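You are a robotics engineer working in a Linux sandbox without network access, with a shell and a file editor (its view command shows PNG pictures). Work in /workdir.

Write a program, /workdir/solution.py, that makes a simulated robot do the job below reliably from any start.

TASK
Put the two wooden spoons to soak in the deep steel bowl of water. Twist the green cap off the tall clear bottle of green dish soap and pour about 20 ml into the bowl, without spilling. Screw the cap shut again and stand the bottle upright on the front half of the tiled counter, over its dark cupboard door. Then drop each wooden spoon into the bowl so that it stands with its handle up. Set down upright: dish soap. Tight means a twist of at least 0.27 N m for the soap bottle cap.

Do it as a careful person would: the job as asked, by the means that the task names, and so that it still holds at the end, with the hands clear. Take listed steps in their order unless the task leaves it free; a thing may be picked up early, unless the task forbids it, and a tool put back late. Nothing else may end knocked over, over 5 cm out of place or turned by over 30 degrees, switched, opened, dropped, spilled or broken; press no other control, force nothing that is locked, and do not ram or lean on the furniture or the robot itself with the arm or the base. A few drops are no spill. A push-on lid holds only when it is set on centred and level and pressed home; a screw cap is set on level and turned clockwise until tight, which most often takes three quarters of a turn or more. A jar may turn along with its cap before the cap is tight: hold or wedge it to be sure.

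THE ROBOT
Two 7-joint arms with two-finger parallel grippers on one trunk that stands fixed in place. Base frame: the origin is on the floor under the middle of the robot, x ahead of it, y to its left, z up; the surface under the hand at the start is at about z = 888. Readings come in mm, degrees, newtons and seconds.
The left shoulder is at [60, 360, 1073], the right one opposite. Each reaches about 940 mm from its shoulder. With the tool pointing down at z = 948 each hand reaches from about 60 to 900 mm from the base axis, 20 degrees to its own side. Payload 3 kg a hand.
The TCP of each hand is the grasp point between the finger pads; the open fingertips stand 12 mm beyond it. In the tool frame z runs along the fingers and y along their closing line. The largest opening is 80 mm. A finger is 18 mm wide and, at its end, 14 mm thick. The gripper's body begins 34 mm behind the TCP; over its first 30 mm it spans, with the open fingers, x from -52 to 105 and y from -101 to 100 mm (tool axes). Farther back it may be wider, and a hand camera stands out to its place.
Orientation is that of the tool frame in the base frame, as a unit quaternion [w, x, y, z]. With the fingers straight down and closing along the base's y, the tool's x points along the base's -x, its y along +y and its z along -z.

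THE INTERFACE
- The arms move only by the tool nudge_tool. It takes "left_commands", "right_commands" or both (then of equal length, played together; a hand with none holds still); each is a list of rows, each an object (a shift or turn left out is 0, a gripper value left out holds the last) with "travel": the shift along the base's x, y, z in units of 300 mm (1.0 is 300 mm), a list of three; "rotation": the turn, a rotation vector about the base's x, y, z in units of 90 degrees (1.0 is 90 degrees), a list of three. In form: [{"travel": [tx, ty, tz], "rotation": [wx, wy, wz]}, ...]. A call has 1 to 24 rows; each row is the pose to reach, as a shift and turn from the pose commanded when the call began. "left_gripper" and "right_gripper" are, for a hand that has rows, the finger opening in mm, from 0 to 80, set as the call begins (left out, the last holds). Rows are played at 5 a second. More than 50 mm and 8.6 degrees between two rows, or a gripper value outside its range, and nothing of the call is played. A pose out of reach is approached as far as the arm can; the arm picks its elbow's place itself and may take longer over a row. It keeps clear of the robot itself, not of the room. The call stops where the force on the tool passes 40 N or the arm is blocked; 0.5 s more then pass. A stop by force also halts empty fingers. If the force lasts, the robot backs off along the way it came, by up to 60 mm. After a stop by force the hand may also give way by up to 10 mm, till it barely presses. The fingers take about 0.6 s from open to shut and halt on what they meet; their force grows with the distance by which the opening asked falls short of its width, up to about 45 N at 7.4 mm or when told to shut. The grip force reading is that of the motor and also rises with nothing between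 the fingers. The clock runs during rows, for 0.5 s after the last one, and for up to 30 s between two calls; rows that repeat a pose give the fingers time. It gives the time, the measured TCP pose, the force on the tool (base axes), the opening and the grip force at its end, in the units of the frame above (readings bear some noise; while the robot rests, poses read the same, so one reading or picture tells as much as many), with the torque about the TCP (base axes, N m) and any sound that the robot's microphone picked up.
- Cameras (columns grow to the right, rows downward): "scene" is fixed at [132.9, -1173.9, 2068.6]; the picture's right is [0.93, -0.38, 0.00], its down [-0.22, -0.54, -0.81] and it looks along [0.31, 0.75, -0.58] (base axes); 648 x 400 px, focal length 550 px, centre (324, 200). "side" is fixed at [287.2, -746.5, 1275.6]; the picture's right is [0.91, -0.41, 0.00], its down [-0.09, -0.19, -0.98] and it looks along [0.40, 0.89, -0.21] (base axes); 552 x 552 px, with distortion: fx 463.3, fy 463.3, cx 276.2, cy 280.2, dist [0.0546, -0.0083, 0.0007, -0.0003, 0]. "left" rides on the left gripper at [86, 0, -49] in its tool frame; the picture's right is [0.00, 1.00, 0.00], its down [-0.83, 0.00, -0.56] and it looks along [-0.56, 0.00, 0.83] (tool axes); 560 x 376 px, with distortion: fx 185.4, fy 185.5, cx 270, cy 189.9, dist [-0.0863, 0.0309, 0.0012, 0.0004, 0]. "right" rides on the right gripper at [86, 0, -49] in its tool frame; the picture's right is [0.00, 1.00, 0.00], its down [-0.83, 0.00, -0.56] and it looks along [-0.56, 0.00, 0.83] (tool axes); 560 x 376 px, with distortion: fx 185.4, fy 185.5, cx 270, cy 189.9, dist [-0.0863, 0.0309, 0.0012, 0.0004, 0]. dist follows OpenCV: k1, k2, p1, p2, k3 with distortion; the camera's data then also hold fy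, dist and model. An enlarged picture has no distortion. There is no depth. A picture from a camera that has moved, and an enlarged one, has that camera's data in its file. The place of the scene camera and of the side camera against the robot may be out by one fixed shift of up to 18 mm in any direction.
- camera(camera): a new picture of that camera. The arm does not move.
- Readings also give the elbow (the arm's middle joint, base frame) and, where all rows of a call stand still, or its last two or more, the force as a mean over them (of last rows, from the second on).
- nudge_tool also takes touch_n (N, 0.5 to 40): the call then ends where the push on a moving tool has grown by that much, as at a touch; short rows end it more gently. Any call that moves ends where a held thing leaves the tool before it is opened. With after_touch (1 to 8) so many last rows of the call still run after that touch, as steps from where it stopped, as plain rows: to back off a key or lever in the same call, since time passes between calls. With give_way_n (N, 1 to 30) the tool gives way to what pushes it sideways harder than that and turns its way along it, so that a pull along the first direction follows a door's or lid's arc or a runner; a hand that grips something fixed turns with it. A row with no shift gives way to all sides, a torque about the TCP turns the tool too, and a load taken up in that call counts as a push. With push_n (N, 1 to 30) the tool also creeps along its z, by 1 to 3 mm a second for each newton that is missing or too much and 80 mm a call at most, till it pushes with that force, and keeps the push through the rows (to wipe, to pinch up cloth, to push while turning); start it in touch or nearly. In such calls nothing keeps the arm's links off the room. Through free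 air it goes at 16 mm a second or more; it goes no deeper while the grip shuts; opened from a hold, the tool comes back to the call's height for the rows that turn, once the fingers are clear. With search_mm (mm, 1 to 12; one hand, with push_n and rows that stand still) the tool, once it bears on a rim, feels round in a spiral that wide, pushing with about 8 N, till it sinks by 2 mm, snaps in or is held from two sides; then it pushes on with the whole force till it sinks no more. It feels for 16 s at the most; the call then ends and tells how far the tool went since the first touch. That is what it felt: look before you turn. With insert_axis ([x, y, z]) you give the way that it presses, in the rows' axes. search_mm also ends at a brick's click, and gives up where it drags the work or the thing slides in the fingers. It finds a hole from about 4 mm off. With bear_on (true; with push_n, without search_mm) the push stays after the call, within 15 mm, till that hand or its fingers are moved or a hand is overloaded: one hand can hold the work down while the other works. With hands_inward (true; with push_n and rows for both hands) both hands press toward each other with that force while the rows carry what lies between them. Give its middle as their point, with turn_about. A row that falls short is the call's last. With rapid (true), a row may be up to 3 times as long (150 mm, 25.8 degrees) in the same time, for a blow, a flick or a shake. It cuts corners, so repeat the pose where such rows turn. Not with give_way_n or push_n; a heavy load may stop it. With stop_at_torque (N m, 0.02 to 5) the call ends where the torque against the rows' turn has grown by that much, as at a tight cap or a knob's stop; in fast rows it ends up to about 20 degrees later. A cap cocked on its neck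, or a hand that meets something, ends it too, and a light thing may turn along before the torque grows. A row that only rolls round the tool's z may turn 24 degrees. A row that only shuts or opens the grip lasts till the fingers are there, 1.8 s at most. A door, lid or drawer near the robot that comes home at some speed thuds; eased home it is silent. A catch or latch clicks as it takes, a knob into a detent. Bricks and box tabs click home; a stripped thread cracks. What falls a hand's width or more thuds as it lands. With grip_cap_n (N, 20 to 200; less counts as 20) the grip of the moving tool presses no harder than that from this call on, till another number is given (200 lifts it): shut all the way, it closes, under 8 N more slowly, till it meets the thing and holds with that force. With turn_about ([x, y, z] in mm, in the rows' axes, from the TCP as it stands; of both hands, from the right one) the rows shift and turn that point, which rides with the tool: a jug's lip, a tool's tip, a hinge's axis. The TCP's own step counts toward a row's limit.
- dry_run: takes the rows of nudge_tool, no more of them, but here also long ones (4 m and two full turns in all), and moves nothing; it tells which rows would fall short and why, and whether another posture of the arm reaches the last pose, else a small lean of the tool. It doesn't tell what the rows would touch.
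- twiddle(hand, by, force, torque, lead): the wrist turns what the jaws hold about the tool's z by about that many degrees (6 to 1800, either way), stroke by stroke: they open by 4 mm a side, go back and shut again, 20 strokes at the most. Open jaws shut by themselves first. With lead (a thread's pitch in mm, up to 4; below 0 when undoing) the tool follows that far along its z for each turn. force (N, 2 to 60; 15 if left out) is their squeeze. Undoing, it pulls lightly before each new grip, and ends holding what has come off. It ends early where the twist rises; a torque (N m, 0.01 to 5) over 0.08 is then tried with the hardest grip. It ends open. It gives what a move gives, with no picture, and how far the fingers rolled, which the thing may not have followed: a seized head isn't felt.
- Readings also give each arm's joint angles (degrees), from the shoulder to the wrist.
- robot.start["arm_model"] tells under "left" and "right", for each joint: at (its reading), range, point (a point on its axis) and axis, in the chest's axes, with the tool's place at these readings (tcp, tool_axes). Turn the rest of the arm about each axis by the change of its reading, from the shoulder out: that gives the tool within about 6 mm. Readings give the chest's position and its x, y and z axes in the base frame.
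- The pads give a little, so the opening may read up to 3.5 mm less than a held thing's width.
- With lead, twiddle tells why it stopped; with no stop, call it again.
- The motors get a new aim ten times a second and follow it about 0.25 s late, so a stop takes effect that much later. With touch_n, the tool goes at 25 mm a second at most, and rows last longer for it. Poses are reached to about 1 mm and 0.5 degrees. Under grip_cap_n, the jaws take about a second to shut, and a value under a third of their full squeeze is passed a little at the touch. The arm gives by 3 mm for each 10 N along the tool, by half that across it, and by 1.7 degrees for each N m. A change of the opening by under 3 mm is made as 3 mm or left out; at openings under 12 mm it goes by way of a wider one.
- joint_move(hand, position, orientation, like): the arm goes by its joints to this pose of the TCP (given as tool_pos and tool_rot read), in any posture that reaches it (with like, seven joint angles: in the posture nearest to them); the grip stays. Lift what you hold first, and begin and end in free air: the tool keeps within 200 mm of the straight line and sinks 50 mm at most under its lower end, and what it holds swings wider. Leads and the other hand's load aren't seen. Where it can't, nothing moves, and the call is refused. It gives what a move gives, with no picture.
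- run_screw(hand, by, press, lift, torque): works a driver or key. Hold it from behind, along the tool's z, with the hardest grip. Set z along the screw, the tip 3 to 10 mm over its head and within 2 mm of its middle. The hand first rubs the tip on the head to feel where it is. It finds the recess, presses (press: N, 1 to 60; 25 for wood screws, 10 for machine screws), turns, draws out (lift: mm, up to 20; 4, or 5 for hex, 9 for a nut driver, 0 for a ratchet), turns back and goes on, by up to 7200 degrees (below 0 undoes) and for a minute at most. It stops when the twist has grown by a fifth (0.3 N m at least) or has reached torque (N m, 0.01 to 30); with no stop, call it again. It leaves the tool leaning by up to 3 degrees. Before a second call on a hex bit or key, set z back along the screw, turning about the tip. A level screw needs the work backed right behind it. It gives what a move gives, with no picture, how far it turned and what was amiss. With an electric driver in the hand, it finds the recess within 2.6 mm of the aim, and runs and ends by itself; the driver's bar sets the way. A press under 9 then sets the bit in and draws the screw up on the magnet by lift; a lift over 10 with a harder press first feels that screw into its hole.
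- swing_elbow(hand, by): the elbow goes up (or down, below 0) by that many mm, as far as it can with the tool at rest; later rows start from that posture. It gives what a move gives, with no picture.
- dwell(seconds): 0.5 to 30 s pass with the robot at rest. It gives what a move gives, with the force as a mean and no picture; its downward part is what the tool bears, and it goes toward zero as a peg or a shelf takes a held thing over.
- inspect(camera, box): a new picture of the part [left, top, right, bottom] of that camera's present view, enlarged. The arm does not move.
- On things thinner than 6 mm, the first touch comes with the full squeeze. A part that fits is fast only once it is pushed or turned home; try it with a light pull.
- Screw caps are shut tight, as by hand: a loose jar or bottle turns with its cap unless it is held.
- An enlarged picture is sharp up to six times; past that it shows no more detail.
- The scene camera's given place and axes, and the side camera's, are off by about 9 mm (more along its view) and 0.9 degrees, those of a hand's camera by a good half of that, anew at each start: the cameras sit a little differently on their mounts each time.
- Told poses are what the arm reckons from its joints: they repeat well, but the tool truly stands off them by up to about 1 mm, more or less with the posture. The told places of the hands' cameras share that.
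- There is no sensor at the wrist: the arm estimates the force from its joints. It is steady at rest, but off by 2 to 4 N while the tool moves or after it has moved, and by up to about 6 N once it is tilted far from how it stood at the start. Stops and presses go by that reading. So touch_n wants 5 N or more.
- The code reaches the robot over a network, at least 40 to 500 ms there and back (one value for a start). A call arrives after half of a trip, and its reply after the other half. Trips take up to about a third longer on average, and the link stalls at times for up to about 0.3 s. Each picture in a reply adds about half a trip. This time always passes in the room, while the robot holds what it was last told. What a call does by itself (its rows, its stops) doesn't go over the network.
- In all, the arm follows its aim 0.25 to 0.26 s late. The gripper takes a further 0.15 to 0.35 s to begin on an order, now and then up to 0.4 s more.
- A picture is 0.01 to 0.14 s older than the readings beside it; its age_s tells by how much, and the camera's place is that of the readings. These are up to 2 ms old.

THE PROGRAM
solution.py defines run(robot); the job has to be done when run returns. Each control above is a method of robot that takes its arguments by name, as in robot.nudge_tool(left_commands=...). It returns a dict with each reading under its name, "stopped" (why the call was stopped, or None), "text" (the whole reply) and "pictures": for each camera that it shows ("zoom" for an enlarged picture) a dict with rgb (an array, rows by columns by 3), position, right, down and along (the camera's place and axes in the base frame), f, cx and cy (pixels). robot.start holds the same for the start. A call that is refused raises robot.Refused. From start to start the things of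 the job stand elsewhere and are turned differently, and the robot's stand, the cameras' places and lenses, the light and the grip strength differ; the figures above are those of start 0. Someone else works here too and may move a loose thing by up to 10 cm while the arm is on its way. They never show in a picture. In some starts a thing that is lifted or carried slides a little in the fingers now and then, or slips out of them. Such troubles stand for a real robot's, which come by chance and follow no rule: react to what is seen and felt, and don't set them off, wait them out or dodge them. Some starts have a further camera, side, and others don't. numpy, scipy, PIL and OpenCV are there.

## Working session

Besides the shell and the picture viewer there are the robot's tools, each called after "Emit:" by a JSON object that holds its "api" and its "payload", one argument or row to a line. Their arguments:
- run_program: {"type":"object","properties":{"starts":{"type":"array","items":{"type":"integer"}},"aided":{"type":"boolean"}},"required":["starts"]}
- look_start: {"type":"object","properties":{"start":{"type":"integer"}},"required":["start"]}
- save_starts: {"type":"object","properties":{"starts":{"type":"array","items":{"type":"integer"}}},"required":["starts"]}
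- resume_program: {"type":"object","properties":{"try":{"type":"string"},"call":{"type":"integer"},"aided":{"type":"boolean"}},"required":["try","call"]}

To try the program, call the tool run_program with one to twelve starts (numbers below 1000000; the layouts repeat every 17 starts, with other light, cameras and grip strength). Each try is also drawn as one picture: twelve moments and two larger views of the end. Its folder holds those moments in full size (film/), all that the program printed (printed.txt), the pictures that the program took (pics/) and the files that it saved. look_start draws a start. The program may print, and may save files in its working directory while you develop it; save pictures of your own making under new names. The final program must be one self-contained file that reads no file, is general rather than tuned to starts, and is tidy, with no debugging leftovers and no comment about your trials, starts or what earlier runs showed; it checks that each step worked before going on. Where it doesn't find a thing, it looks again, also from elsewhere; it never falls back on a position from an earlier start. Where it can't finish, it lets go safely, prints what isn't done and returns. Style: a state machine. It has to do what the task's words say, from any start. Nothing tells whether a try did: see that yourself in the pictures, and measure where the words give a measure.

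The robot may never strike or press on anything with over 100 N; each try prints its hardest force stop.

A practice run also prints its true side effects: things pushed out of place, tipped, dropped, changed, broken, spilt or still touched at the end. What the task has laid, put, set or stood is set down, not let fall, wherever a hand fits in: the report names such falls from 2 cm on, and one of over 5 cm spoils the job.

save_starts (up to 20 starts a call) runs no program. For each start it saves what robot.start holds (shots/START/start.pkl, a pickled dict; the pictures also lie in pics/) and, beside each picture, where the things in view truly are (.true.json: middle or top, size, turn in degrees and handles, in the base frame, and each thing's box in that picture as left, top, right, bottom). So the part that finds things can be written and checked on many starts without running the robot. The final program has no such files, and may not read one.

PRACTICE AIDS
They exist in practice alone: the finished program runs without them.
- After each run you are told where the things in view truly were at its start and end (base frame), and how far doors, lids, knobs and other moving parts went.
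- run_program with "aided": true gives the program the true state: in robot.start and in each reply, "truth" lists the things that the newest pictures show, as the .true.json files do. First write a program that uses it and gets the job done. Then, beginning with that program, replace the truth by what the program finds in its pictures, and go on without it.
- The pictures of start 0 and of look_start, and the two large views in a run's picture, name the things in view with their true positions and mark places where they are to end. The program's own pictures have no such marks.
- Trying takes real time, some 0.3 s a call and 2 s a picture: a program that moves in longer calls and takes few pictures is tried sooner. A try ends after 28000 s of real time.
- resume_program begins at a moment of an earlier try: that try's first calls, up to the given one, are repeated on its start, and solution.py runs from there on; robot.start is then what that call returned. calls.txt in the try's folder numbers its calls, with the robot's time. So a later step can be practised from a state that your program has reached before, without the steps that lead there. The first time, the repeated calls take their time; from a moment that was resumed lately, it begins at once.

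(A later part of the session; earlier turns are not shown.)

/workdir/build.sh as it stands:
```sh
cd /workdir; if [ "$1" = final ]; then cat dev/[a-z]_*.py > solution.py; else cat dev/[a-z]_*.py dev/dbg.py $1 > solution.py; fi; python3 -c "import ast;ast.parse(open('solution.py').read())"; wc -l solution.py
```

```bash
cd /workdir && cat dev/j_job.py
```

```text
# ---------------------------------------------------------------- the job

DOSE, SHORTFALL = 20.0, 2.5          # the soap to pour, and by how much it may fall short
CAP_WIDTH, WAIST_WIDTH, PITCH = 30.4, 38.6, 3.3
CAP_YAW = -45.0                      # the left hand's yaw over the bottle
GOAL = ((-95.0, 95.0), (-105.0, 125.0))    # where the bottle's axis stands well over the cupboard door
DIP, KEPT = 110.0, 19.0              # the bottle's tilt in a dip, and the soap that stays in it at that tilt
FLOW, FLOW_PER_ROW = 0.07, 0.1       # the rest decays by this in the dip itself, and for each row that it is held
VIEWPOINTS = np.array([(0, 0, 0), (45, 45, 0), (-35, -45, 25), (40, -40, 30)], float)    # shifts for a new look

# After trouble in a state: the state that tries again, and the one that follows when patience has run out.
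PATIENCE = 6
REMEDIES = {
    "get_bearings": ("get_bearings", "report"),
    "survey": ("survey", "park_hands"),
    "place_bottle": ("free_hands", "free_hands"),
    "hold_bottle": ("free_hands", "free_hands"),
    "open_bottle": ("open_bottle", "free_hands"),
    "gauge_soap": ("gauge_soap", "close_bottle"),
    "pour": ("bring_back", "bring_back"),
    "bring_back": ("bring_back", "free_hands"),
    "close_bottle": ("open_bottle", "free_hands"),
    "stand_bottle": ("free_hands", "free_hands"),
    "choose_spoon": ("survey", "park_hands"),
    "soak_spoon": ("free_hands", "free_hands"),
    "shift_spoon": ("free_hands", "free_hands"),
    "nudge_spoon": ("free_hands", "free_hands"),
    "free_hands": ("free_hands", "report"),
    "park_hands": ("report", "report"),
}


class Job:
    """Each state is a method that returns the name of the next one, or raises Trouble."""

    def __init__(self, robot):
        self.start, self.rig = robot.start, Rig(robot)
        self.eyes = Eyes(self.rig)
        self.troubles, self.given_up = dict.fromkeys(REMEDIES, 0), False
        self.counter = self.planner = self.bowl = self.foot = None
        self.work = self.hold = self.label = self.neck = self.gauge = self.step = None
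        self.way_back = {}    # for a hand that holds something: poses that lead to where it can set it down
        self.full = self.left = self.expected = None
        self.dips, self.steeper, self.shut = 0, 0.0, True
        self.spoons, self.standing, self.tried = [], [], []
        self.steps = 0

    def work_through(self, state):
        while state:
            try:
                state = getattr(self, state)()
            except (Trouble, self.rig.robot.Refused) as trouble:
                print(f"{state.replace('_', ' ')}: {trouble}")
                self.troubles[state] += 1
                worn_out = self.troubles[state] > PATIENCE
                self.given_up |= worn_out
                state = REMEDIES[state][worn_out]

    def poured(self):
        return self.full - self.left if self.dips else 0.0

    def dosed(self):
        return self.poured() > DOSE - SHORTFALL

    def bottle_stands(self):
        return self.foot is not None and inside(*self.counter.local(self.foot)[:2], GOAL)

    # ------------------------------------------------------------ moving and looking about

    def travel(self, hand, pose, ignore=()):
        ways = self.planner.ways(hand)
        route(ways, pose, ignore=ignore)
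        if not len(ways):
            raise Trouble(f"no free way for the {hand} hand")
        way = ways.first()
        self.rig.reach(hand, way["up"], way["over"], way["end"])

    def lower_first(self):
        return sorted(HANDS, key=lambda hand: self.rig.pose(hand)[2])

    def park(self):
        x = min(330, self.counter.origin[0] - 130)
        for hand in self.lower_first():
            self.travel(hand, pose_at([x, 400 if hand == "left" else -450, 1300]))

    def viewpoint(self, *states):
        """A shift that differs after each trouble in these states."""
        return VIEWPOINTS[sum(self.troubles[state] for state in states) % len(VIEWPOINTS)]

    def lookout(self, hand):
        shift = self.viewpoint("get_bearings", "survey", "choose_spoon")
        return pose_at(self.counter.place(-60, -90 if hand == "left" else -400, 350) + shift)

    def look_over(self, hand, *areas):
        """Enlarged pictures of parts of the counter."""
        return [self.eyes.zoom(hand, self.counter.place(*choices(*area))) for area in areas]

    def sink_view(self):
        return self.eyes.zoom("right", corners(self.counter.place(*np.mean(SINK, 1), 70), [160, 180, 70]))

    def note_bowl(self, bowl):
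        self.bowl = bowl
        self.planner.put("bowl", (bowl.centre + 15 * UP, 100, RIM_RADIUS + 5))

    def note_bottle(self, foot):
        self.foot = foot
        self.planner.put("bottle", (foot + 215 * UP, 215, 40), (foot + 280 * UP, 70, 22))

    def rest_of_way_back(self, hand):
        way = self.way_back[hand]
        return way[np.argmin(norm(np.array(way)[:, :3] - self.rig.pose(hand)[:3])):]

    def let_go(self, hand, width, back):
        """Open the fingers, a little at first, and draw them back along their length."""
        if self.way_back.pop(hand, None) and self.rig.width(hand) + 12 < width:
            self.rig.grip(hand, self.rig.width(hand) + 6)
        self.rig.grip(hand, width)
        self.rig.shift(hand, -back * self.rig.tool(hand)[1][:, 2], step=15)

    def get_bearings(self):
        if self.troubles["get_bearings"]:
            self.rig.move("right", pose_at([480, -250, 1330] + 2 * self.viewpoint("get_bearings")))
        counter, match = find_counter(self.eyes.whole("right"))
        if match < 0.6:
            raise Trouble("the counter is not to be seen")
        self.counter, self.planner = counter, Planner(self.rig, self.start, counter)
        for hand in ("right", "left"):
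            self.travel(hand, self.lookout(hand))
            if not self.eyes.calibrate(hand):
                raise Trouble(f"the {hand} camera does not show its fingers")
        counter, match = find_counter(self.eyes.whole("right"))
        if match > 0.6:
            self.counter = self.planner.counter = counter
        return "survey"

    def survey(self):
        """See where everything is now, and go on with the first step that is not done."""
        for hand in self.lower_first():
            self.travel(hand, self.lookout(hand))
            if abs(self.rig.joints(hand)[2]) > 25:    # the upper arm has rolled: raise the elbow
                self.rig.call("swing_elbow", hand=hand, by=300)
        views = [self.eyes.whole(hand) for hand in HANDS]
        for hand, view in zip(HANDS, views):
            view.tiles = self.eyes.tiles[hand] = tile_colour(view, self.counter)
        foot = find_foot(views, self.counter.origin, 220)
        if foot is None:
            raise Trouble("the soap bottle is not to be seen standing")
        self.note_bottle(foot)
        view = self.sink_view()
        bowl, match = find_bowl(view, self.counter)
        if match < 0.4:
            raise Trouble("the bowl is not to be seen")
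        self.note_bowl(bowl)
        self.standing, self.spoons = find_standing(view, bowl), []
        if len(self.standing) < 2:
            views = self.look_over("left", ((-150, 130), (-260, 170)), ((100, 415), (-340, 130)))
            views += self.look_over("right", ((-150, 60), (-645, -160)), ((50, 415), (-645, -120)))
            self.spoons = find_spoons(views, self.counter, 2 - len(self.standing))
        self.planner.put_spoons("flat spoons", self.spoons)
        self.planner.put_spoons("standing spoons", self.standing)
        if not self.dosed():
            self.work = plan_work(self.planner, self.bowl, self.spoons)
            return "place_bottle"
        if not self.bottle_stands():
            return "stand_bottle"
        return "choose_spoon" if len(self.standing) < 2 else "park_hands"

    # ------------------------------------------------------------ the shut bottle

    def look_at_cap(self, yaw=CAP_YAW):
        """Hover over the cap, following it if it has been moved, and note where the bottle stands."""
        for _ in range(4):
            self.travel("left", pose_at(self.foot + (CAP_GRIP + 75) * UP, yaw), ignore=("bottle",))
            view = self.eyes.zoom("left", corners(self.foot + CAP_GRIP * UP, [34, 34, 10]))
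            foot, match = find_cap(view, self.foot, 20)
            if match > 0.6 and norm(foot - self.foot) < 12:
                self.note_bottle(foot)
                return view
            if match <= 0.6:
                foot, match = find_cap(self.eyes.whole("left"), self.foot, 130)
            if match < 0.25:
                break
            self.note_bottle(foot)
        raise Trouble("the cap is not to be seen")

    def look_at_bottle(self):
        """Note where the bottle stands. Returns the azimuth that its label faces away from."""
        top = self.look_at_cap()
        yaw, match = find_yaw(self.eyes.zoom("left", corners(self.foot + 10 * UP, [58, 58, 10])), self.foot)
        if match < 0.4:
            raise Trouble("the bottle's foot is not to be seen")
        return find_front(top, self.foot, yaw)

    def cap_in_place(self):
        """Whether the left hand, where it is, sees the cap as last noted."""
        foot, match = find_cap(self.eyes.zoom("left", corners(self.foot + CAP_GRIP * UP, [34, 34, 10])), self.foot, 20)
        return match > 0.35 and norm(foot - self.foot) < 6

    def holds_cap(self):
        return "left" in self.way_back and abs(self.rig.width("left") - CAP_WIDTH) < 2.5

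    def take_cap(self):
        rig, pose = self.rig, pose_at(self.foot + CAP_GRIP * UP, self.rig.pose("left")[3])
        rig.reach("left", moved(pose, 30 * UP), left_gripper=70.0, step=15)
        if not rig.move("left", pose, touch_n=8) and self.cap_in_place():
            rig.grip("left", 0)
            self.way_back["left"] = [moved(pose, 28 * UP), pose]
        if not self.holds_cap():
            self.let_go("left", 70, 70)
            raise Trouble("the fingers missed the cap")

    def carry_bottle(self, place, twist):
        """Lift the shut bottle by its cap, and set it down at a place, turned by twist."""
        rig, ways = self.rig, carry_ways(self.planner, self.foot, place, twist)
        if not len(ways):
            raise Trouble("the left hand can't carry the bottle")
        way = ways.first()
        if abs(way["grip"][3] - rig.pose("left")[3]) > 3:
            self.look_at_cap(way["grip"][3])
        self.take_cap()
        start = rig.pose("left")
        path = np.linspace(self.foot, place, 12)
        spoons = [spoon.at(np.linspace(0, SPOON, 30)) for spoon in self.spoons]
        lift = 28 if spoons and spatial.distance.cdist(path, np.concatenate(spoons)).min() < 70 else 12
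        end = pose_at(place + CAP_GRIP * UP, start[3] + twist)
        rig.reach("left", moved(start, lift * UP), step=8)
        rig.reach("left", moved(end, lift * UP), step=15, swing=7)
        rig.move("left", moved(end, -1 * UP), step=3, touch_n=6)
        self.note_bottle(place)
        self.let_go("left", 70, 70)

    def place_bottle(self):
        place, azimuth = self.work
        for _ in range(5):
            twist = wrap(azimuth - self.look_at_bottle())
            if norm(self.foot - place) < 10 and abs(twist) < 5:
                self.work = (self.foot, azimuth - twist)
                return "hold_bottle"
            self.carry_bottle(place, twist)
        raise Trouble("the bottle does not stay where it is put")

    def grip_waist(self):
        if abs(self.rig.grip("right", 0) - WAIST_WIDTH) > 3:
            raise Trouble("the fingers missed the bottle's waist")
        self.way_back["right"] = [self.hold]

    def hold_bottle(self):
        rig, (place, azimuth) = self.rig, self.work
        ways = self.planner.ways("right")
        hold_ways(ways, place[None], [azimuth])
        if not len(ways):
            raise Trouble("the right hand can't reach the bottle")
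        way = ways.first()
        self.hold, self.label = way["hold"], None
        rig.reach("right", way["high"], right_gripper=80.0)
        for name in ("before", "hold"):
            rig.reach("right", way[name], step=20)
            if not self.cap_in_place():
                raise Trouble("the bottle has been moved")
        self.grip_waist()
        return "open_bottle"

    def stand_bottle(self):
        places = free_places(self.counter, self.spoons)[0]
        if not len(places):
            raise Trouble("there is no room for the bottle over the cupboard door")
        self.look_at_cap()
        self.carry_bottle(places[np.argmin(norm(places - self.work[0]))], 0.0)
        self.look_at_cap()
        return "survey"

    # ------------------------------------------------------------ the open bottle

    def label_view(self):
        point, axes = self.rig.tool("right")
        return self.eyes.zoom("right", point + Label.points(8.0, 8.0).reshape(-1, 3) @ axes.T), (point, axes)

    def unscrew(self):
        """Take the gripped cap off. The first time, note where the right hand has the neck and the label."""
        rig, self.shut = self.rig, False
        for _ in range(3):
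            if "come off" in rig.call("twiddle", hand="left", by=-720, force=45, torque=1.0, lead=-PITCH)["text"]:
                seat, (point, axes) = rig.pose("left"), rig.tool("right")
                if self.label is None:
                    self.neck = pose_at((at_height(seat, TOP + CAP_GRIP + PITCH) - point) @ axes, seat[3])
                    self.label = Label(*self.label_view())
                if not rig.shift("left", 20 * UP, touch_n=9):
                    return
                rig.move("left", seat)
        self.let_go("left", 70, 70)
        raise Trouble("the cap does not come off")

    def open_bottle(self):
        rig = self.rig
        if not self.holds_cap():
            self.look_at_cap()
            self.take_cap()
            self.unscrew()
        ways = gauge_ways(self.planner, *self.work, ignore=("bottle",))
        if not len(ways):
            raise Trouble("the left hand can't get to where it sees the soap")
        self.gauge = way = ways.first()
        self.way_back["left"] = [way["above"], way["aside"], way["gauge"], pose_at(at_height(way["gauge"], TOP + 12), way["yaw"])]
        rig.reach("left", way["above"], way["aside"], way["gauge"], step=30)
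        if not self.holds_cap():
            raise Trouble("the cap is not in the hand")
        return "close_bottle" if self.dosed() else "gauge_soap"

    def read_level(self):
        """The soap in the standing bottle: as first seen if that is what was expected, else by several looks."""
        (foot, azimuth), volumes = self.work, []
        for rise in (0, 20, 40):
            self.rig.reach("left", moved(self.gauge["gauge"], (rise + 15 * self.troubles["gauge_soap"]) * UP))
            self.rig.wait(1.5)
            volume, misfit = find_soap(self.eyes.zoom("left", corners(foot + 12 * UP, [52, 52, 22])), foot, azimuth)
            if misfit < 1.0:
                if self.expected is not None and abs(volume - self.expected) < 2:
                    return volume
                volumes.append(volume)
        if not volumes:
            raise Trouble("the soap's level can't be read")
        return float(np.median(volumes))

    def gauge_soap(self):
        before, self.left = self.left, self.read_level()
        if not self.dips:
            self.full = self.left
        elif before - self.left < 0.3 * (before - self.expected):
            self.steeper += 3
        self.given_up |= self.dips > 6 and not self.dosed()
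        return "close_bottle" if self.dosed() or self.given_up else "pour"

    def gripped(self, pose, most=20.0):
        """The right hand's pose that holds the bottle as this pose would if it had not slipped."""
        return carrying(self.label.slide * [1, 0, 1], pose[:3], pose[3], pose[4] - np.clip(self.label.pivot, -most, most))

    def bring(self, *poses, step=30):
        """Carry the open bottle through the poses, and make up for any slip at the last."""
        for _ in range(3):
            self.rig.reach("right", *map(self.gripped, poses), step=step, swing=6)
            if abs(self.rig.width("right") - WAIST_WIDTH) > 15:
                raise Trouble("the bottle is not in the hand")
            poses, pivot = poses[-1:], self.label.pivot
            self.label.follow(*self.label_view())
            if abs(self.label.pivot - pivot) < 0.5:
                return

    def pour(self):
        """Dip the bottle's mouth over the bowl, for as long as the missing soap takes to run out."""
        rig, ways = self.rig, self.planner.ways("right")
        pour_ways(ways, self.bowl)
        ways.rank(-abs(ways["aim"] - 90) / 100, 1)
        if not len(ways):
            raise Trouble("the bottle can't be brought over the bowl")
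        way = ways.first()
        self.way_back["right"] = [way["near"], way["away"], way["lifted"], self.hold]
        rig.reach("right", *map(self.gripped, (way["lifted"], way["away"], way["near"])), step=30, swing=6)
        bowl, match = find_bowl(self.sink_view(), self.counter)
        if match > 0.45 and norm((bowl.centre - self.bowl.centre)[:2]) > 25:
            way["lip"] = way["lip"] + at_height(bowl.centre - self.bowl.centre, 0)
            self.note_bowl(bowl)
        ready, level, tipped = (pour_pose(way["lip"] + rise * UP, way["yaw"], tilt)
                                for rise, tilt in ((40, 80), (0, 92), (0, DIP + self.steeper)))
        self.bring(ready)
        loose = max(self.left - KEPT, 1.0)
        decay = -np.log(max(1 - (DOSE - self.poured()) / loose, 0.25))
        rows = max(int((decay - FLOW) / FLOW_PER_ROW + 0.3), 0)
        self.expected = self.left - loose * (1 - np.exp(-FLOW - FLOW_PER_ROW * rows))
        self.dips += 1
        rig.reach("right", *map(self.gripped, [level, *[tipped] * (1 + rows), level, ready]), step=30, swing=6.2 + self.steeper / 3)
        return "bring_back"

    def bring_back(self):
        """Set the open bottle down where it stood, and grip it anew if it has slipped."""
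        rig = self.rig
        self.bring(*self.rest_of_way_back("right")[:-1], moved(self.hold, 25 * UP))
        rig.move("right", self.gripped(moved(self.hold, -1 * UP), 6), touch_n=6, step=4)
        self.way_back["right"] = [self.hold]
        self.label.follow(*self.label_view())
        if abs(self.label.pivot) > 1.2 or norm(self.label.slide) > 1.8:
            rig.grip("right", 50)
            rig.reach("right", self.hold, step=3, swing=2)
            self.grip_waist()
            self.label.slide, self.label.pivot = np.zeros(3), 0.0
            self.label.follow(*self.label_view())
        return "gauge_soap"

    def seat_cap(self):
        """Lower the held cap onto the neck, trying round the expected place until it sinks to its thread."""
        rig, (point, axes) = self.rig, self.rig.tool("right")
        neck = point + axes @ (turn([0, -self.label.pivot, 0]) @ self.neck[:3] + self.label.slide * [1, 0, 1])
        yaw = rig.pose("left")[3]
        seat = pose_at(at_height(neck, TOP + CAP_GRIP + PITCH), yaw + wrap(self.neck[3] - yaw))
        for shift in (np.zeros(3), *RING[::12] * 3.3, *RING[3::6] * 6.2):
            rig.reach("left", moved(seat, shift + 16 * UP), step=15)
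            rig.move("left", moved(seat, shift - 4 * UP), touch_n=6, step=4)
            if -3 < rig.pose("left")[2] - seat[2] < 4:
                return
            rig.shift("left", (seat[2] + 16 - rig.pose("left")[2]) * UP, step=8)
        raise Trouble("the cap does not find the neck")

    def close_bottle(self):
        rig = self.rig
        rig.reach("left", self.gauge["aside"], self.gauge["above"], step=30)
        if not self.holds_cap():
            raise Trouble("the cap is not in the hand")
        self.seat_cap()
        reply = rig.call("twiddle", hand="left", by=720, force=45, torque=0.6, lead=PITCH)
        self.let_go("left", 70, 70)
        if "torque asked" not in reply["text"] or reply["fingers rolled"] < 150:
            raise Trouble("the cap did not run home")
        self.shut = True
        self.let_go("right", 80, 100)
        return "stand_bottle" if self.dosed() else "park_hands"

    # ------------------------------------------------------------ the spoons

    def choose_spoon(self):
        if not self.spoons:
            raise Trouble("a spoon is not to be seen")
        self.steps += 1
        if self.steps > 20:
            raise Trouble("the spoons don't get into the bowl")
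        self.park()
        self.step = plan_spoons(self.planner, self.bowl, self.spoons, self.standing, self.tried)
        return self.step["state"]

    def look_at_spoon(self, spoon):
        """The chosen spoon as the hand over it sees it, which has to be near where it was."""
        hand, back = self.step["hand"], self.step["back"]
        found = find_again(self.eyes.zoom(hand, corners(spoon.at(back), [100, 100, 0])), self.counter, spoon, back)
        if found.match < 0.3 or norm(found.at(back) - spoon.at(back)) > 22:
            raise Trouble("the spoon is no longer where it lay")
        return found

    def reach_spoon(self, width):
        """Hover over the chosen spoon and lower the fingers to the counter there, checking its place on the way."""
        rig, step = self.rig, self.step
        hand, spoon, back = step["hand"], step["spoon"], step["back"]
        rig.reach(hand, step["up"], step["over"], step["end"], **{hand + "_gripper": width})
        found = self.look_at_spoon(spoon)
        grip = moved(step["grip"], found.at(back) - spoon.at(back))
        grip[3] += wrap(azimuth_of(found.way) - azimuth_of(spoon.way))
        rig.reach(hand, moved(grip, 25 * UP), step=25)
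        self.look_at_spoon(found)
        rig.move(hand, grip, touch_n=8, step=5)
        if rig.pose(hand)[2] > grip[2] + 3:
            raise Trouble("the fingers met something above the counter")
        return grip

    def check_spoon_held(self):
        if not 8 < self.rig.width(self.step["hand"]) < 17:
            raise Trouble("the spoon is not in the fingers")

    def take_spoon(self, *names):
        """Grip the chosen spoon, and carry it through the poses of these names."""
        rig, step, hand = self.rig, self.step, self.step["hand"]
        grip = self.reach_spoon(45.0)
        rig.grip(hand, 0)
        self.check_spoon_held()
        lifted = pose_at(at_height(grip, step["lifted"][2]), *grip[3:])
        self.way_back[hand] = [*(step[name] for name in reversed(names)), lifted, grip]
        rig.reach(hand, lifted, step=12)
        self.check_spoon_held()
        rig.reach(hand, *(step[name] for name in names), step=25, swing=7)
        self.check_spoon_held()

    def soak_spoon(self):
        rig, step, hand = self.rig, self.step, self.step["hand"]
        self.take_spoon("raised", "above")
        rig.reach(hand, moved(step["soak"], 30 * UP), step=15, touch_n=8)
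        rig.move(hand, step["soak"], touch_n=5, step=4)
        self.tried = []
        self.let_go(hand, 50, 70)
        return "survey"

    def shift_spoon(self):
        step, hand = self.step, self.step["hand"]
        self.tried.append(step["spoon"])
        self.take_spoon("drawn", "brought")
        self.rig.move(hand, step["put"], touch_n=6, step=8)
        self.let_go(hand, 40, 90)
        return "survey"

    def nudge_spoon(self):
        rig, step, hand = self.rig, self.step, self.step["hand"]
        start = self.reach_spoon(0.0)
        rig.reach(hand, moved(start, (step["drawn"] - step["grip"])[:3]), step=8)
        rig.reach(hand, step["clear"])
        return "survey"

    # ------------------------------------------------------------ letting go and ending

    def free_hands(self):
        """Set down what the hands hold, and draw them back."""
        rig = self.rig
        for hand in HANDS:
            if hand in self.way_back and rig.width(hand) > 5:
                *poses, last = self.rest_of_way_back(hand)
                rig.move(hand, *poses, step=20, swing=6)
                rig.move(hand, last, touch_n=6, step=8)
            if rig.pose(hand)[2] < TOP + 320:
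                self.let_go(hand, min(rig.width(hand) + 40, 80), 90)
        return "park_hands" if self.given_up else "survey"

    def park_hands(self):
        self.park()
        return "report"

    def report(self):
        undone = [step for step, done in (
            (f"pouring {DOSE:.0f} ml of soap", self.dosed()), ("screwing the cap shut", self.shut),
            ("standing the bottle over the cupboard door", self.bottle_stands()),
            ("standing both spoons in the bowl", len(self.standing) == 2)) if not done]
        print("Not done: " + "; ".join(undone) if undone else f"Done, with {self.poured():.0f} ml of soap.")


def run(robot):
    Job(robot).work_through("get_bearings")
```

```bash
cd /workdir && sh build.sh && cat dev/dbg.py && cat lg.sh
```

```text
1762 solution.py


import pickle,time,sys,json,types
np.set_printoptions(precision=1,suppress=True,linewidth=200)
def _log(*a):
    with open('log.txt','a') as f: print(*a,file=f)
_print=print
def print(*a,**k):
    _print(*a,**k)
    if 'file' not in k: _log('PRINT',*map(_fmt,a))
def _fmt(x):
    if isinstance(x,(tuple,list)): return '('+', '.join(_fmt(y) for y in x)+')'
    if isinstance(x,(float,np.floating)): return '%.2f'%x
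    if isinstance(x,Spoon): return 'Spoon%s az %.0f p %.0f m %.2f'%(x.at(149.5),azimuth_of(x.way),np.degrees(np.arcsin(-x.way[2])),x.match)
    if isinstance(x,Bowl): return 'Bowl%s%s'%(x.centre,turn_of(x.axes)[:2])
    if isinstance(x,Counter): return 'Counter%s %.1f'%(x.origin,x.yaw)
    if isinstance(x,dict): return ' '.join(f'{k}={_fmt(x[k])}' for k in ('state','hand','spoon','merit','back','flip','rake','side','gap','lift','draw','put') if k in x)
    return str(x)
class _P(pickle.Pickler):
    def reducer_override(s,o):
        if type(o).__name__ in ('Job','Rig','Eyes','View','Planner','Arm','Counter','Bowl','Spoon','Label'):
            d=dict(o.__dict__); d.pop('robot',None)
            if 'rgb' in d: d['rgb']=None
            for k in ('now','start'):
                if k in d: d[k]={a:b for a,b in d[k].items() if a!='pictures'}
            return (types.SimpleNamespace,(),dict(d,_cls=type(o).__name__))
        return NotImplemented
def _save(job,name,f):
    with open(f,'wb') as h: _P(h).dump((name,job))
def _revive(o,seen):
    if id(o) in seen: return seen[id(o)]
    if isinstance(o,types.SimpleNamespace):
        c=globals()[o._cls]; r=seen[id(o)]=c.__new__(c); r.__dict__={k:_revive(v,seen) for k,v in o.__dict__.items()}; return r
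    if isinstance(o,dict): return {k:_revive(v,seen) for k,v in o.items()}
    if isinstance(o,(list,tuple)): return type(o)(_revive(v,seen) for v in o)
    return o
def _load(data,robot=None):
    name,job=_revive(pickle.loads(data),{})
    if robot: job.rig.robot,job.rig.now=robot,robot.start
    return name,job
def _hook():
    n=[0,0]; last={}; call=Rig.call; view=Eyes.view
    def call2(self,name,**a):
        n[0]+=1; r=call(self,name,**a)
        if name not in ('camera','inspect'):
            h=a.get('hand') or ('left' if 'left_commands' in a else 'right')
            txt=' | '.join(l for l in r['text'].split('\n') if not l.startswith(('left_','right_','chest','clock')))
            _log(n[0],'t%.0f'%r['clock'],name[:5],h[0],{k:v for k,v in a.items() if 'commands' not in k and k!='hand'} or '',self.pose(h),'F',np.array(r[h+'_ft_force']),'w',r[h+'_grip_width'],'q',np.round(r[h+'_joint angles']).astype(int).tolist(),txt if r['stopped'] or name=='twiddle' or len(txt)>75 else '')
        if 'truth' in r:
            cur={}
            for t in r['truth']:
                if 'centre' in t and any(w in t['name'] for w in ('soap bottle','spoon','bowl')):
                    key=t['name'][-6:].strip(); v=([int(c) for c in t['centre']],int(t.get('yaw') or 0),int(t.get('tilt') or 0))
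                    cur.setdefault(key,[]).append(v)
            ch=[(k,v) for k,vs in cur.items() for v in vs if v not in last.get(k,[])]
            last.update(cur)
            if ch: _log('   truth',*ch)
        return r
    def view2(self,hand,pic):
        v=view(self,hand,pic); f=sys._getframe(2)
        while f.f_code.co_name.startswith('<'): f=f.f_back
        name='v%03d_%s_%s'%(n[0],hand[0],f.f_code.co_name); pickle.dump((v.__dict__,self.rig.pose(hand),{k:x for k,x in self.rig.now.items() if k not in('pictures','arm_model')}),open(name+'.pkl','wb')); _log(n[0],name)
        return v
    Rig.call=call2; Eyes.view=view2
    def wrapf(name):
        f=globals()[name]
        def g(*a,**k):
            t=time.time(); r=f(*a,**k); _log('   ',name,_fmt(r),'%.1fs'%(time.time()-t)); return r
        globals()[name]=g
    for name in list(globals()):
        if name.startswith(('find_','plan_')) and name!='plan_step': wrapf(name)
    fo=Label.follow
    def follow(self,*a):
        t=time.time(); r=fo(self,*a); _log('    label',_fmt((self.slide,self.pivot,r)),'%.1fs'%(time.time()-t)); return r
    Label.follow=follow
    def wraps(name):
        f=getattr(Job,name)
        def g(self,*a,**k):
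            _log('=====',name,n[0])
            _save(self,name,'state_%03d.pkl'%n[0])
            return f(self,*a,**k)
        setattr(Job,name,g)
    for name in list(REMEDIES)[1:]:
        if hasattr(Job,name): wraps(name)
if 'NOHOOK' not in globals(): _hook()
# compact log: sh lg.sh RUN [from-pattern]
cd /workdir; sed -e 's/ q \[[^]]*\]//' -e 's/[a-z]* joints allow[^|]*|//' -e 's/the force on the tool changed by as much.*/TOUCH/' -e 's/  */ /g' runs/$1*/log.txt | grep -v '^[0-9]* v[0-9]' | sed -n "/${2:-.}/,\$p" | cut -c1-${3:-200}
```

Emit:
{"api": "run_program", "payload": {
  "starts": [5,6,7,10,11,12,15,16],
  "aided": true
}}

```text
start 5: the program ran to its end; ended at 460 s after 211 calls; force stops 0; side effects: none; picture: runs/030_start5/film.png
truly, at the start (base frame, mm): dish soap bottle middle [690.0, 204.0, 1019.0], turned 145.0 degrees; mixer bowl middle [788.0, -187.0, 835.0], turned -90.0 degrees; tiled counter top [680.0, 200.0, 888.0], turned -90.0 degrees; wooden spoon middle [601.0, -61.0, 896.0], turned 70.0 degrees; wooden spoon middle [911.0, 64.0, 896.0], turned -12.0 degrees; soap bottle cap middle [690.0, 204.0, 1148.0], turned 145.0 degrees
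truly, at the end (base frame, mm): dish soap bottle middle [652.0, 252.0, 1019.0], turned 72.0 degrees; mixer bowl middle [786.0, -188.0, 835.0], turned -88.0 degrees; tiled counter top [680.0, 200.0, 888.0], turned -90.0 degrees; wooden spoon middle [842.0, -175.0, 883.0], turned 168.0 degrees; wooden spoon middle [829.0, -210.0, 884.0], turned 144.0 degrees; soap bottle cap middle [652.0, 252.0, 1148.0], turned 111.0 degrees
truly, parts that move: hand sink cold tap turns from 0 (shut) to 90 (open) degrees: 0 at the start, 0 to 3.5 on the way, 3.5 at the end; hand sink hot tap turns from 0 (shut) to 90 (open) degrees: 0 at the start, 0 to 0 on the way, 0 at the end; hand soap pump slides from 0 (shut) to 13 (open) mm: -0 at the start, -0 to -0 on the way, -0 at the end
shift spoon: the spoon is no longer where it lay
Done, with 20 ml of soap.

start 6: the program ran to its end; ended at 430 s after 195 calls; force stops 0; side effects: none; picture: runs/030_start6/film.png
truly, at the start (base frame, mm): dish soap bottle middle [430.0, 162.0, 1019.0], turned 61.0 degrees; mixer bowl middle [538.0, -238.0, 835.0], turned -90.0 degrees; tiled counter top [430.0, 150.0, 888.0], turned -90.0 degrees; wooden spoon middle [365.0, -206.0, 896.0], turned -79.0 degrees; wooden spoon middle [783.0, -45.0, 896.0], turned -77.0 degrees; soap bottle cap middle [430.0, 162.0, 1148.0], turned 61.0 degrees; bottle cap middle [652.0, 268.0, 1118.0], turned -90.0 degrees; hand soap pump middle [804.0, 223.0, 1157.0], slid to -0.0 (shut 0.0, open 13.0); almond milk bottle middle [652.0, 268.0, 1000.0], turned -90.0 degrees; microwave timer dial middle [471.0, 606.0, 1397.0], turned to 0.0 degrees (shut 0.0, open 300.0)
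truly, at the end (base frame, mm): dish soap bottle middle [506.0, 226.0, 1019.0], turned 76.0 degrees; mixer bowl middle [535.0, -238.0, 835.0], turned -87.0 degrees; tiled counter top [430.0, 150.0, 888.0], turned -90.0 degrees; wooden spoon middle [494.0, -176.0, 886.0], turned -55.0 degrees; wooden spoon middle [571.0, -179.0, 894.0], turned -115.0 degrees; microwave timer dial middle [471.0, 606.0, 1397.0], turned to 0.0 degrees (shut 0.0, open 300.0); soap bottle cap middle [506.0, 226.0, 1148.0], turned 118.0 degrees; bottle cap middle [652.0, 268.0, 1118.0], turned -90.0 degrees
truly, parts that move: hand soap pump slides from 0 (shut) to 13 (open) mm: -0 at the start, -0 to -0 on the way, -0 at the end; microwave timer dial turns from 0 (shut) to 300 (open) degrees: 0 at the start, 0 to 0 on the way, 0 at the end; hand sink cold tap turns from 0 (shut) to 90 (open) degrees: 0 at the start, 0 to 0 on the way, 0 at the end; hand sink hot tap turns from 0 (shut) to 90 (open) degrees: 0 at the start, 0 to 0 on the way, 0 at the end
Done, with 21 ml of soap.

start 7: the program ran to its end; ended at 413 s after 206 calls; force stops 0; side effects: none; picture: runs/030_start7/film.png
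truly, at the start (base frame, mm): dish soap bottle middle [642.0, 167.0, 1019.0], turned 137.0 degrees; mixer bowl middle [738.0, -238.0, 835.0], turned -90.0 degrees; tiled counter top [630.0, 150.0, 888.0], turned -90.0 degrees; wooden spoon middle [533.0, -175.0, 896.0], turned 70.0 degrees; wooden spoon middle [823.0, 0.0, 896.0], turned 178.0 degrees; soap bottle cap middle [642.0, 167.0, 1148.0], turned 137.0 degrees; bottle cap middle [821.0, 268.0, 1118.0], turned -90.0 degrees; almond milk bottle middle [821.0, 268.0, 1000.0], turned -90.0 degrees; hand soap pump middle [973.0, 223.0, 1157.0], slid to -0.0 (shut 0.0, open 13.0)
truly, at the end (base frame, mm): dish soap bottle middle [664.0, 202.0, 1019.0], turned 79.0 degrees; mixer bowl middle [735.0, -238.0, 835.0], turned -88.0 degrees; tiled counter top [630.0, 150.0, 888.0], turned -90.0 degrees; wooden spoon middle [752.0, -171.0, 889.0], turned -114.0 degrees; wooden spoon middle [694.0, -177.0, 890.0], turned -58.0 degrees; soap bottle cap middle [664.0, 202.0, 1148.0], turned 118.0 degrees
truly, parts that move: hand soap pump slides from 0 (shut) to 13 (open) mm: -0 at the start, -0 to -0 on the way, -0 at the end; hand sink cold tap turns from 0 (shut) to 90 (open) degrees: 0 at the start, 0 to 0 on the way, 0 at the end; hand sink hot tap turns from 0 (shut) to 90 (open) degrees: 0 at the start, 0 to 0 on the way, 0 at the end
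soak spoon: the spoon is no longer where it lay
Done, with 21 ml of soap.

start 10: the program ran to its end; ended at 371 s after 189 calls; force stops 0; side effects: none; picture: runs/030_start10/film.png
truly, at the start (base frame, mm): dish soap bottle middle [652.0, 267.0, 1019.0], turned 147.0 degrees; mixer bowl middle [738.0, -137.0, 835.0], turned -90.0 degrees; tiled counter top [630.0, 250.0, 888.0], turned -90.0 degrees; wooden spoon middle [539.0, 33.0, 896.0], turned 71.0 degrees; wooden spoon middle [822.0, 131.0, 896.0], turned -176.0 degrees; soap bottle cap middle [652.0, 267.0, 1148.0], turned 147.0 degrees
truly, at the end (base frame, mm): dish soap bottle middle [666.0, 280.0, 1019.0], turned 85.0 degrees; mixer bowl middle [735.0, -138.0, 835.0], turned -87.0 degrees; tiled counter top [630.0, 250.0, 888.0], turned -90.0 degrees; wooden spoon middle [751.0, -71.0, 889.0], turned -114.0 degrees; wooden spoon middle [702.0, -78.0, 890.0], turned -62.0 degrees; soap bottle cap middle [666.0, 280.0, 1148.0], turned 125.0 degrees
truly, parts that move: hand sink cold tap turns from 0 (shut) to 90 (open) degrees: 0 at the start, 0 to 0 on the way, 0 at the end; hand sink hot tap turns from 0 (shut) to 90 (open) degrees: 0 at the start, 0 to 0 on the way, 0 at the end; hand soap pump slides from 0 (shut) to 13 (open) mm: -0 at the start, -0 to -0 on the way, -0 at the end
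Done, with 21 ml of soap.

start 11: the program ran to its end; ended at 333 s after 186 calls; force stops 0; side effects: none; picture: runs/030_start11/film.png
truly, at the start (base frame, mm): dish soap bottle middle [735.0, 234.0, 1019.0], turned 57.0 degrees; mixer bowl middle [838.0, -187.0, 835.0], turned -90.0 degrees; tiled counter top [730.0, 200.0, 888.0], turned -90.0 degrees; wooden spoon middle [599.0, -60.0, 896.0], turned 97.0 degrees; wooden spoon middle [908.0, 73.0, 896.0], turned 179.0 degrees; soap bottle cap middle [735.0, 234.0, 1148.0], turned 57.0 degrees; microwave timer dial middle [770.0, 657.0, 1397.0], turned to 0.0 degrees (shut 0.0, open 300.0); bottle cap middle [925.0, 318.0, 1118.0], turned -90.0 degrees; microwave power dial middle [770.0, 657.0, 1494.0], turned to 180.0 degrees (shut 0.0, open 180.0)
truly, at the end (base frame, mm): dish soap bottle middle [683.0, 292.0, 1019.0], turned 80.0 degrees; mixer bowl middle [846.0, -188.0, 835.0], turned -88.0 degrees; tiled counter top [730.0, 200.0, 888.0], turned -90.0 degrees; wooden spoon middle [860.0, -115.0, 890.0], turned -92.0 degrees; wooden spoon middle [639.0, 41.0, 896.0], turned -90.0 degrees; hand sink hot tap middle [979.0, -110.0, 947.0], turned to -0.0 degrees (shut 0.0, open 90.0); hand sink cold tap middle [979.0, -213.0, 947.0], turned to 0.0 degrees (shut 0.0, open 90.0); soap bottle cap middle [683.0, 292.0, 1148.0], turned 129.0 degrees
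truly, parts that move: microwave timer dial turns from 0 (shut) to 300 (open) degrees: 0 at the start, 0 to 0 on the way, 0 at the end; microwave power dial turns from 0 (shut) to 180 (open) degrees: 180 at the start, 180 to 180 on the way, 180 at the end; hand sink cold tap turns from 0 (shut) to 90 (open) degrees: 0 at the start, 0 to 0 on the way, 0 at the end; hand sink hot tap turns from 0 (shut) to 90 (open) degrees: 0 at the start, 0 to 0 on the way, -0 at the end; hand soap pump slides from 0 (shut) to 13 (open) mm: -0 at the start, -0 to -0 on the way, -0 at the end
survey: no free way for the left hand
survey: no free way for the left hand
survey: no free way for the left hand
survey: no free way for the left hand
survey: no free way for the left hand
survey: no free way for the left hand
survey: no free way for the left hand
park hands: no free way for the left hand
Not done: standing both spoons in the bowl

start 12: the program ran to its end; ended at 392 s after 193 calls; force stops 0; side effects: none; picture: runs/030_start12/film.png
truly, at the start (base frame, mm): dish soap bottle middle [713.0, 252.0, 1019.0], turned -54.0 degrees; mixer bowl middle [788.0, -137.0, 835.0], turned -90.0 degrees; tiled counter top [680.0, 250.0, 888.0], turned -90.0 degrees; wooden spoon middle [551.0, 48.0, 896.0], turned 84.0 degrees; wooden spoon middle [910.0, 110.0, 896.0], turned -17.0 degrees; soap bottle cap middle [713.0, 252.0, 1148.0], turned -54.0 degrees
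truly, at the end (base frame, mm): dish soap bottle middle [674.0, 303.0, 1019.0], turned 78.0 degrees; mixer bowl middle [786.0, -138.0, 835.0], turned -87.0 degrees; tiled counter top [680.0, 250.0, 888.0], turned -90.0 degrees; wooden spoon middle [841.0, -134.0, 883.0], turned 169.0 degrees; wooden spoon middle [806.0, -69.0, 895.0], turned -129.0 degrees; soap bottle cap middle [674.0, 303.0, 1148.0], turned 127.0 degrees
truly, parts that move: hand sink cold tap turns from 0 (shut) to 90 (open) degrees: 0 at the start, 0 to 0 on the way, 0 at the end; hand sink hot tap turns from 0 (shut) to 90 (open) degrees: 0 at the start, 0 to 0 on the way, 0 at the end; hand soap pump slides from 0 (shut) to 13 (open) mm: -0 at the start, -0 to -0 on the way, -0 at the end; microwave timer dial turns from 0 (shut) to 300 (open) degrees: 0 at the start, 0 to 0 on the way, 0 at the end
Done, with 21 ml of soap.

start 15: the program ran to its end; ended at 547 s after 274 calls; force stops 0; side effects: none; picture: runs/030_start15/film.png
truly, at the start (base frame, mm): dish soap bottle middle [684.0, 277.0, 1019.0], turned 140.0 degrees; mixer bowl middle [788.0, -137.0, 835.0], turned -90.0 degrees; tiled counter top [680.0, 250.0, 888.0], turned -90.0 degrees; wooden spoon middle [572.0, -19.0, 896.0], turned 94.0 degrees; wooden spoon middle [805.0, 209.0, 896.0], turned 85.0 degrees; soap bottle cap middle [684.0, 277.0, 1148.0], turned 141.0 degrees
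truly, at the end (base frame, mm): dish soap bottle middle [675.0, 301.0, 1019.0], turned 76.0 degrees; mixer bowl middle [786.0, -138.0, 835.0], turned -87.0 degrees; tiled counter top [680.0, 250.0, 888.0], turned -90.0 degrees; wooden spoon middle [823.0, -84.0, 889.0], turned -138.0 degrees; wooden spoon middle [837.0, -126.0, 888.0], turned 171.0 degrees; soap bottle cap middle [675.0, 301.0, 1148.0], turned 122.0 degrees
truly, parts that move: hand sink cold tap turns from 0 (shut) to 90 (open) degrees: 0 at the start, 0 to 0 on the way, 0 at the end; hand sink hot tap turns from 0 (shut) to 90 (open) degrees: 0 at the start, 0 to 0 on the way, 0 at the end; hand soap pump slides from 0 (shut) to 13 (open) mm: -0 at the start, -0 to -0 on the way, -0 at the end
Done, with 25 ml of soap.

start 16: the program ran to its end; ended at 375 s after 170 calls; force stops 0; side effects: none; picture: runs/030_start16/film.png
truly, at the start (base frame, mm): dish soap bottle middle [595.0, 233.0, 1019.0], turned -15.0 degrees; mixer bowl middle [738.0, -188.0, 835.0], turned -90.0 degrees; tiled counter top [630.0, 200.0, 888.0], turned -90.0 degrees; wooden spoon middle [547.0, -33.0, 896.0], turned -111.0 degrees; wooden spoon middle [717.0, 181.0, 896.0], turned 97.0 degrees; soap bottle cap middle [595.0, 233.0, 1148.0], turned -15.0 degrees
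truly, at the end (base frame, mm): dish soap bottle middle [605.0, 299.0, 1019.0], turned 70.0 degrees; mixer bowl middle [735.0, -188.0, 835.0], turned -88.0 degrees; tiled counter top [630.0, 200.0, 888.0], turned -90.0 degrees; wooden spoon middle [758.0, -125.0, 889.0], turned -120.0 degrees; wooden spoon middle [748.0, -163.0, 917.0], turned 175.0 degrees; soap bottle cap middle [605.0, 299.0, 1148.0], turned 114.0 degrees; microwave timer dial middle [671.0, 656.0, 1397.0], turned to 0.0 degrees (shut 0.0, open 300.0)
truly, parts that move: hand sink cold tap turns from 0 (shut) to 90 (open) degrees: 0 at the start, 0 to 0 on the way, 0 at the end; hand sink hot tap turns from 0 (shut) to 90 (open) degrees: 0 at the start, 0 to 0 on the way, 0 at the end; hand soap pump slides from 0 (shut) to 13 (open) mm: -0 at the start, -0 to -0 on the way, -0 at the end; microwave timer dial turns from 0 (shut) to 300 (open) degrees: 0 at the start, 0 to 0 on the way, 0 at the end
Done, with 21 ml of soap.
```

```bash
cd /workdir && sh lg.sh 030_start11 'stand_bottle' 220 | head -90
```

```text
===== stand_bottle 120
121 t209 nudge l [ 685.8 289.2 1224.8 315. 0.2] F [ 0.8 -0.4 0. ] w 69.5 
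 find_cap ([688. 288.8 888. ], 0.97) 0.0s
123 t210 nudge l {'left_gripper': 70.0} [ 688.3 289.1 1180.2 315. -0.2] F [0.8 0. 0.1] w 69.5 
124 t212 nudge l {'touch_n': 8} [ 688.4 288.9 1150.3 315. -0.2] F [ 0.4 -0.5 0.6] w 69.5 
 find_cap ([686.7 290. 888. ], 0.65) 0.0s
126 t214 nudge l {'left_gripper': 0.0} [ 688.3 288.9 1150.4 315. -0.1] F [ 0.5 -0.5 0.6] w 30.8 
 truth ('le cap', ([688, 290, 1148], 129, 0))
127 t216 nudge l [ 688.1 288.9 1161.7 315. -0.1] F [ 1.4 0.4 -1.3] w 30.8 
 truth ('bottle', ([687, 289, 1030], 80, 0)) ('le cap', ([688, 290, 1160], 129, 0))
128 t217 nudge l [ 685. 291.6 1162.4 315. 0.2] F [ 1.7 -0.5 -1.4] w 30.8 
 truth ('bottle', ([685, 292, 1031], 80, 0)) ('le cap', ([684, 293, 1160], 129, 0))
129 t218 nudge l {'touch_n': 6} [ 684. 291.3 1150.3 315. -0.1] F [-0.2 0.4 3.2] w 30.8 
 truth ('bottle', ([683, 292, 1019], 80, 0)) ('le cap', ([683, 292, 1148], 129, 0))
130 t220 nudge l {'left_gripper': 36.8} [ 683.8 291.4 1149.2 315. -0.3] F [0.5 0.3 0.4] w 36.8 
131 t221 nudge l {'left_gripper': 70.0} [ 683.8 291.4 1149.3 315. -0.3] F [0.5 0.2 0.4] w 69.8 
132 t223 nudge l [ 684. 291.3 1219.4 315. -0.1] F [ 0.4 0. -1. ] w 69.8 
133 t225 nudge l [ 684.8 291.2 1224.1 315. -0.1] F [ 1. -1.3 0.4] w 69.8 
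 find_cap ([684.5 291.3 888. ], 0.97) 0.0s
===== survey 134
135 t230 nudge r [ 557.5 -107.8 1240. -23.4 -21. ] F [-2.7 1. -0.8] w 79.8 
136 t233 nudge r [ 674.3 -199. 1237.1 0.3 -0.1] F [-3. 1.7 0.8] w 79.8 
137 t235 nudge l [ 673.3 110.5 1237.6 360. 0.1] F [ 0.1 -0.5 0. ] w 69.8 
 find_foot [682.4 277.2 888. ] 0.1s
 find_bowl (Bowl[ 829.7 -180. 912.6][ 7.9 -4.7], 0.80) 0.3s
 find_standing () 0.8s
 find_spoons (Spoon[908.7 72.8 894. ] az 179 p -0 m 0.82, Spoon[602.8 -62.1 894. ] az 97 p -0 m 0.69) 1.9s
===== choose_spoon 144
145 t242 nudge l [ 330.2 400.5 1300.7 360. 0.2] F [2. 0.5 1.2] w 69.8 
146 t247 nudge r [ 329.8 -451.2 1301.3 -0.2 -0.2] F [-2.7 1.1 0.3] w 79.8 
 plan_spoons state=soak_spoon hand=right spoon=Spoon[602.8 -62.1 894. ] az 97 p -0 m 0.69 merit=0.56 back=250 flip=-1 rake=12 side=45 gap=20 5.1s
===== soak_spoon 146
147 t255 nudge r {'right_gripper': 45.0} [ 615. -161.1 1012.6 -82.9 -11.6] F [-1.9 0.9 0.4] w 44.8 
 find_again Spoon[598.4 -60.3 894. ] az 97 p -0 m 0.66 0.3s
149 t257 nudge r [ 611.6 -160.5 927.6 -82.9 -12.1] F [-0.8 1.5 0.8] w 44.8 
 find_again Spoon[598.9 -58.2 894. ] az 97 p -0 m 0.55 0.4s
151 t260 nudge r {'touch_n': 8} [ 611.3 -159.7 904. -82.5 -12. ] F [-1.3 0. 0.2] w 44.8 
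152 t261 nudge r {'right_gripper': 0.0} [ 611.3 -159.7 904. -82.5 -12. ] F [-1.1 0.2 0.1] w 11.2 
 truth ('spoon', ([599, -60, 896], 97, 2))
153 t263 nudge r [ 611.4 -159.9 962.6 -82.6 -11.9] F [-0.7 0.1 -1.2] w 11.0 
 truth ('spoon', ([599, -60, 954], 97, 1))
154 t267 nudge r [ 820. -122.5 1174.6 3. 33.5] F [-0.2 -1.5 -2.5] w 11.0 
 truth ('spoon', ([760, -126, 1093], -176, 49))
155 t269 nudge r [ 909.2 -106.2 1208.5 40. 52.9] F [ 2. -0.1 -2.9] w 11.0 
 truth ('spoon', ([886, -126, 1112], -139, 68))
156 t277 nudge r {'touch_n': 8} [ 907.5 -105.9 1043.5 40. 52.9] F [ 1.1 1.8 -2.1] w 11.0 
 truth ('bottle', ([1078, 278, 1008], 170, 0)) ('spoon', ([886, -122, 945], -142, 69))
157 t279 nudge r {'touch_n': 5} [ 908.2 -105.4 1014.3 39.5 52.9] F [ 2. 1.3 -0.9] w 11.2 
 truth ('r bowl', ([846, -188, 835], -88, 9)) ('spoon', ([891, -119, 912], -140, 72))
158 t281 nudge r {'right_gripper': 17.2} [ 908. -106. 1012.6 39.5 52.9] F [ 2. 0.9 -2.1] w 17.2 
 truth ('spoon', ([860, -115, 890], -92, 61))
159 t282 nudge r {'right_gripper': 50.0} [ 908. -106. 1012.5 39.5 52.9] F [ 2.1 0.9 -1.9] w 50.2 
160 t284 nudge r [ 864.4 -141.3 1054.2 39.5 53.2] F [ 3.8 1.9 -2.6] w 50.2 
===== survey 160
161 t287 nudge r [ 674.4 -198.8 1238.1 0.1 -0.2] F [-2. -0.1 0.2] w 50.2 
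162 t288 swing r {'by': 300} [ 674.5 -198.8 1238.1 0.1 -0.2] F [-2.2 0. 0.3] w 50.2 
163 t291 nudge l [ 674.4 111.2 1238.2 360. 0.1] F [ 0.7 -0.1 -0.2] w 69.8 
 find_foot [682.4 277.2 888. ] 0.1s
 find_bowl (Bowl[ 852.3 -180. 913.3][8. 4.5], 0.72) 0.4s
 find_standing (Spoon[ 866. -106.7 894.8] az -88 p 61 m 0.63) 0.7s
 find_spoons (Spoon[908.8 72.6 894. ] az 179 p -0 m 0.82) 1.2s
===== choose_spoon 170
171 t298 nudge l [ 329.9 399.9 1299.4 360. -0.2] F [1.1 0.3 1.3] w 69.8 
172 t302 nudge r [ 329.8 -449.4 1300.4 0. -0.2] F [-2. 0.5 2. ] w 50.2 
 plan_spoons state=shift_spoon hand=left spoon=Spoon[908.8 72.6 894. ] az 179 p -0 m 0.82 merit=0.57 back=100 flip=1 rake=-45 lift=55 draw=240 put=[639.2 -8.2 904.3 269.9 -45. ] 3.2s
===== shift_spoon 172
173 t309 nudge l {'left_gripper': 45.0} [ 749.2 141.2 1165.7 216.6 -35.3] F [ 0.4 -1. -0.4] w 44.8 
 truth ('bottle', ([1078, 278, 1008], 170, 0))
174 t311 nudge l {'left_gripper': 45.0} [ 859.3 74.4 1013.9 178.8 -45.4] F [ 1. -0.6 -2.2] w 44.8 
 find_again Spoon[908.8 73. 894. ] az 180 p -0 m 0.68 0.4s
176 t313 nudge l [859.3 73. 929.7 179.4 -45. ] F [ 0.4 -0.2 -0.4] w 44.8 
 find_again Spoon[909. 70.3 894. ] az 179 p -0 m 0.61 0.6s
178 t316 nudge l {'touch_n': 8} [859.1 73.8 904.1 180. -45. ] F [ 0.8 -0.4 0.1] w 44.8 
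 truth ('spoon', ([908, 71, 896], 179, 11))
179 t318 nudge l {'left_gripper': 0.0} [859.1 73.9 904.1 180. -45. ] F [ 0.9 -0.2 0.2] w 9.8 
 truth ('spoon', ([908, 74, 896], 180, 9))
180 t319 nudge l [859.2 73. 959.2 179.9 -44.7] F [ 0.5 0.9 -1.1] w 9.8 
 truth ('spoon', ([908, 73, 951], 180, 9))
181 t324 nudge l [633.3 16.5 959.3 243.6 -45.1] F [ 0.4 -0.9 -1.4] w 9.8 
 truth ('spoon', ([655, 61, 952], -117, 9))
182 t325 nudge l [639.6 -8.2 959.8 270.1 -45. ] F [ 1.2 0.1 -0.2] w 9.8 
 truth ('spoon', ([639, 41, 952], -90, 9))
183 t328 nudge l {'touch_n': 6} [638.8 -8.3 904.1 270.1 -45. ] F [ 1.2 -0.3 0.1] w 9.8 
 truth ('spoon', ([639, 41, 896], -90, 9))
184 t330 nudge l {'left_gripper': 15.8} [638.8 -8.3 904.2 270.1 -45. ] F [ 1.2 -0.4 0.6] w 15.8 
 truth ('spoon', ([639, 41, 896], -90, 13))
185 t331 nudge l {'left_gripper': 40.0} [638.8 -8.3 904.1 270.1 -45. ] F [ 1.2 -0.3 0.6] w 39.8 
186 t333 nudge l [637.5 -39.2 935.5 269.9 -45. ] F [ 0.9 -1.3 -0.1] w 39.8 left hand out of reach, approached as far as the arm can: row 4 (row 4: the arm is stretched; short by 16.0 mm and 0.0 degrees) | left joints all
===== survey 186
PRINT survey: no free way for the left hand
```

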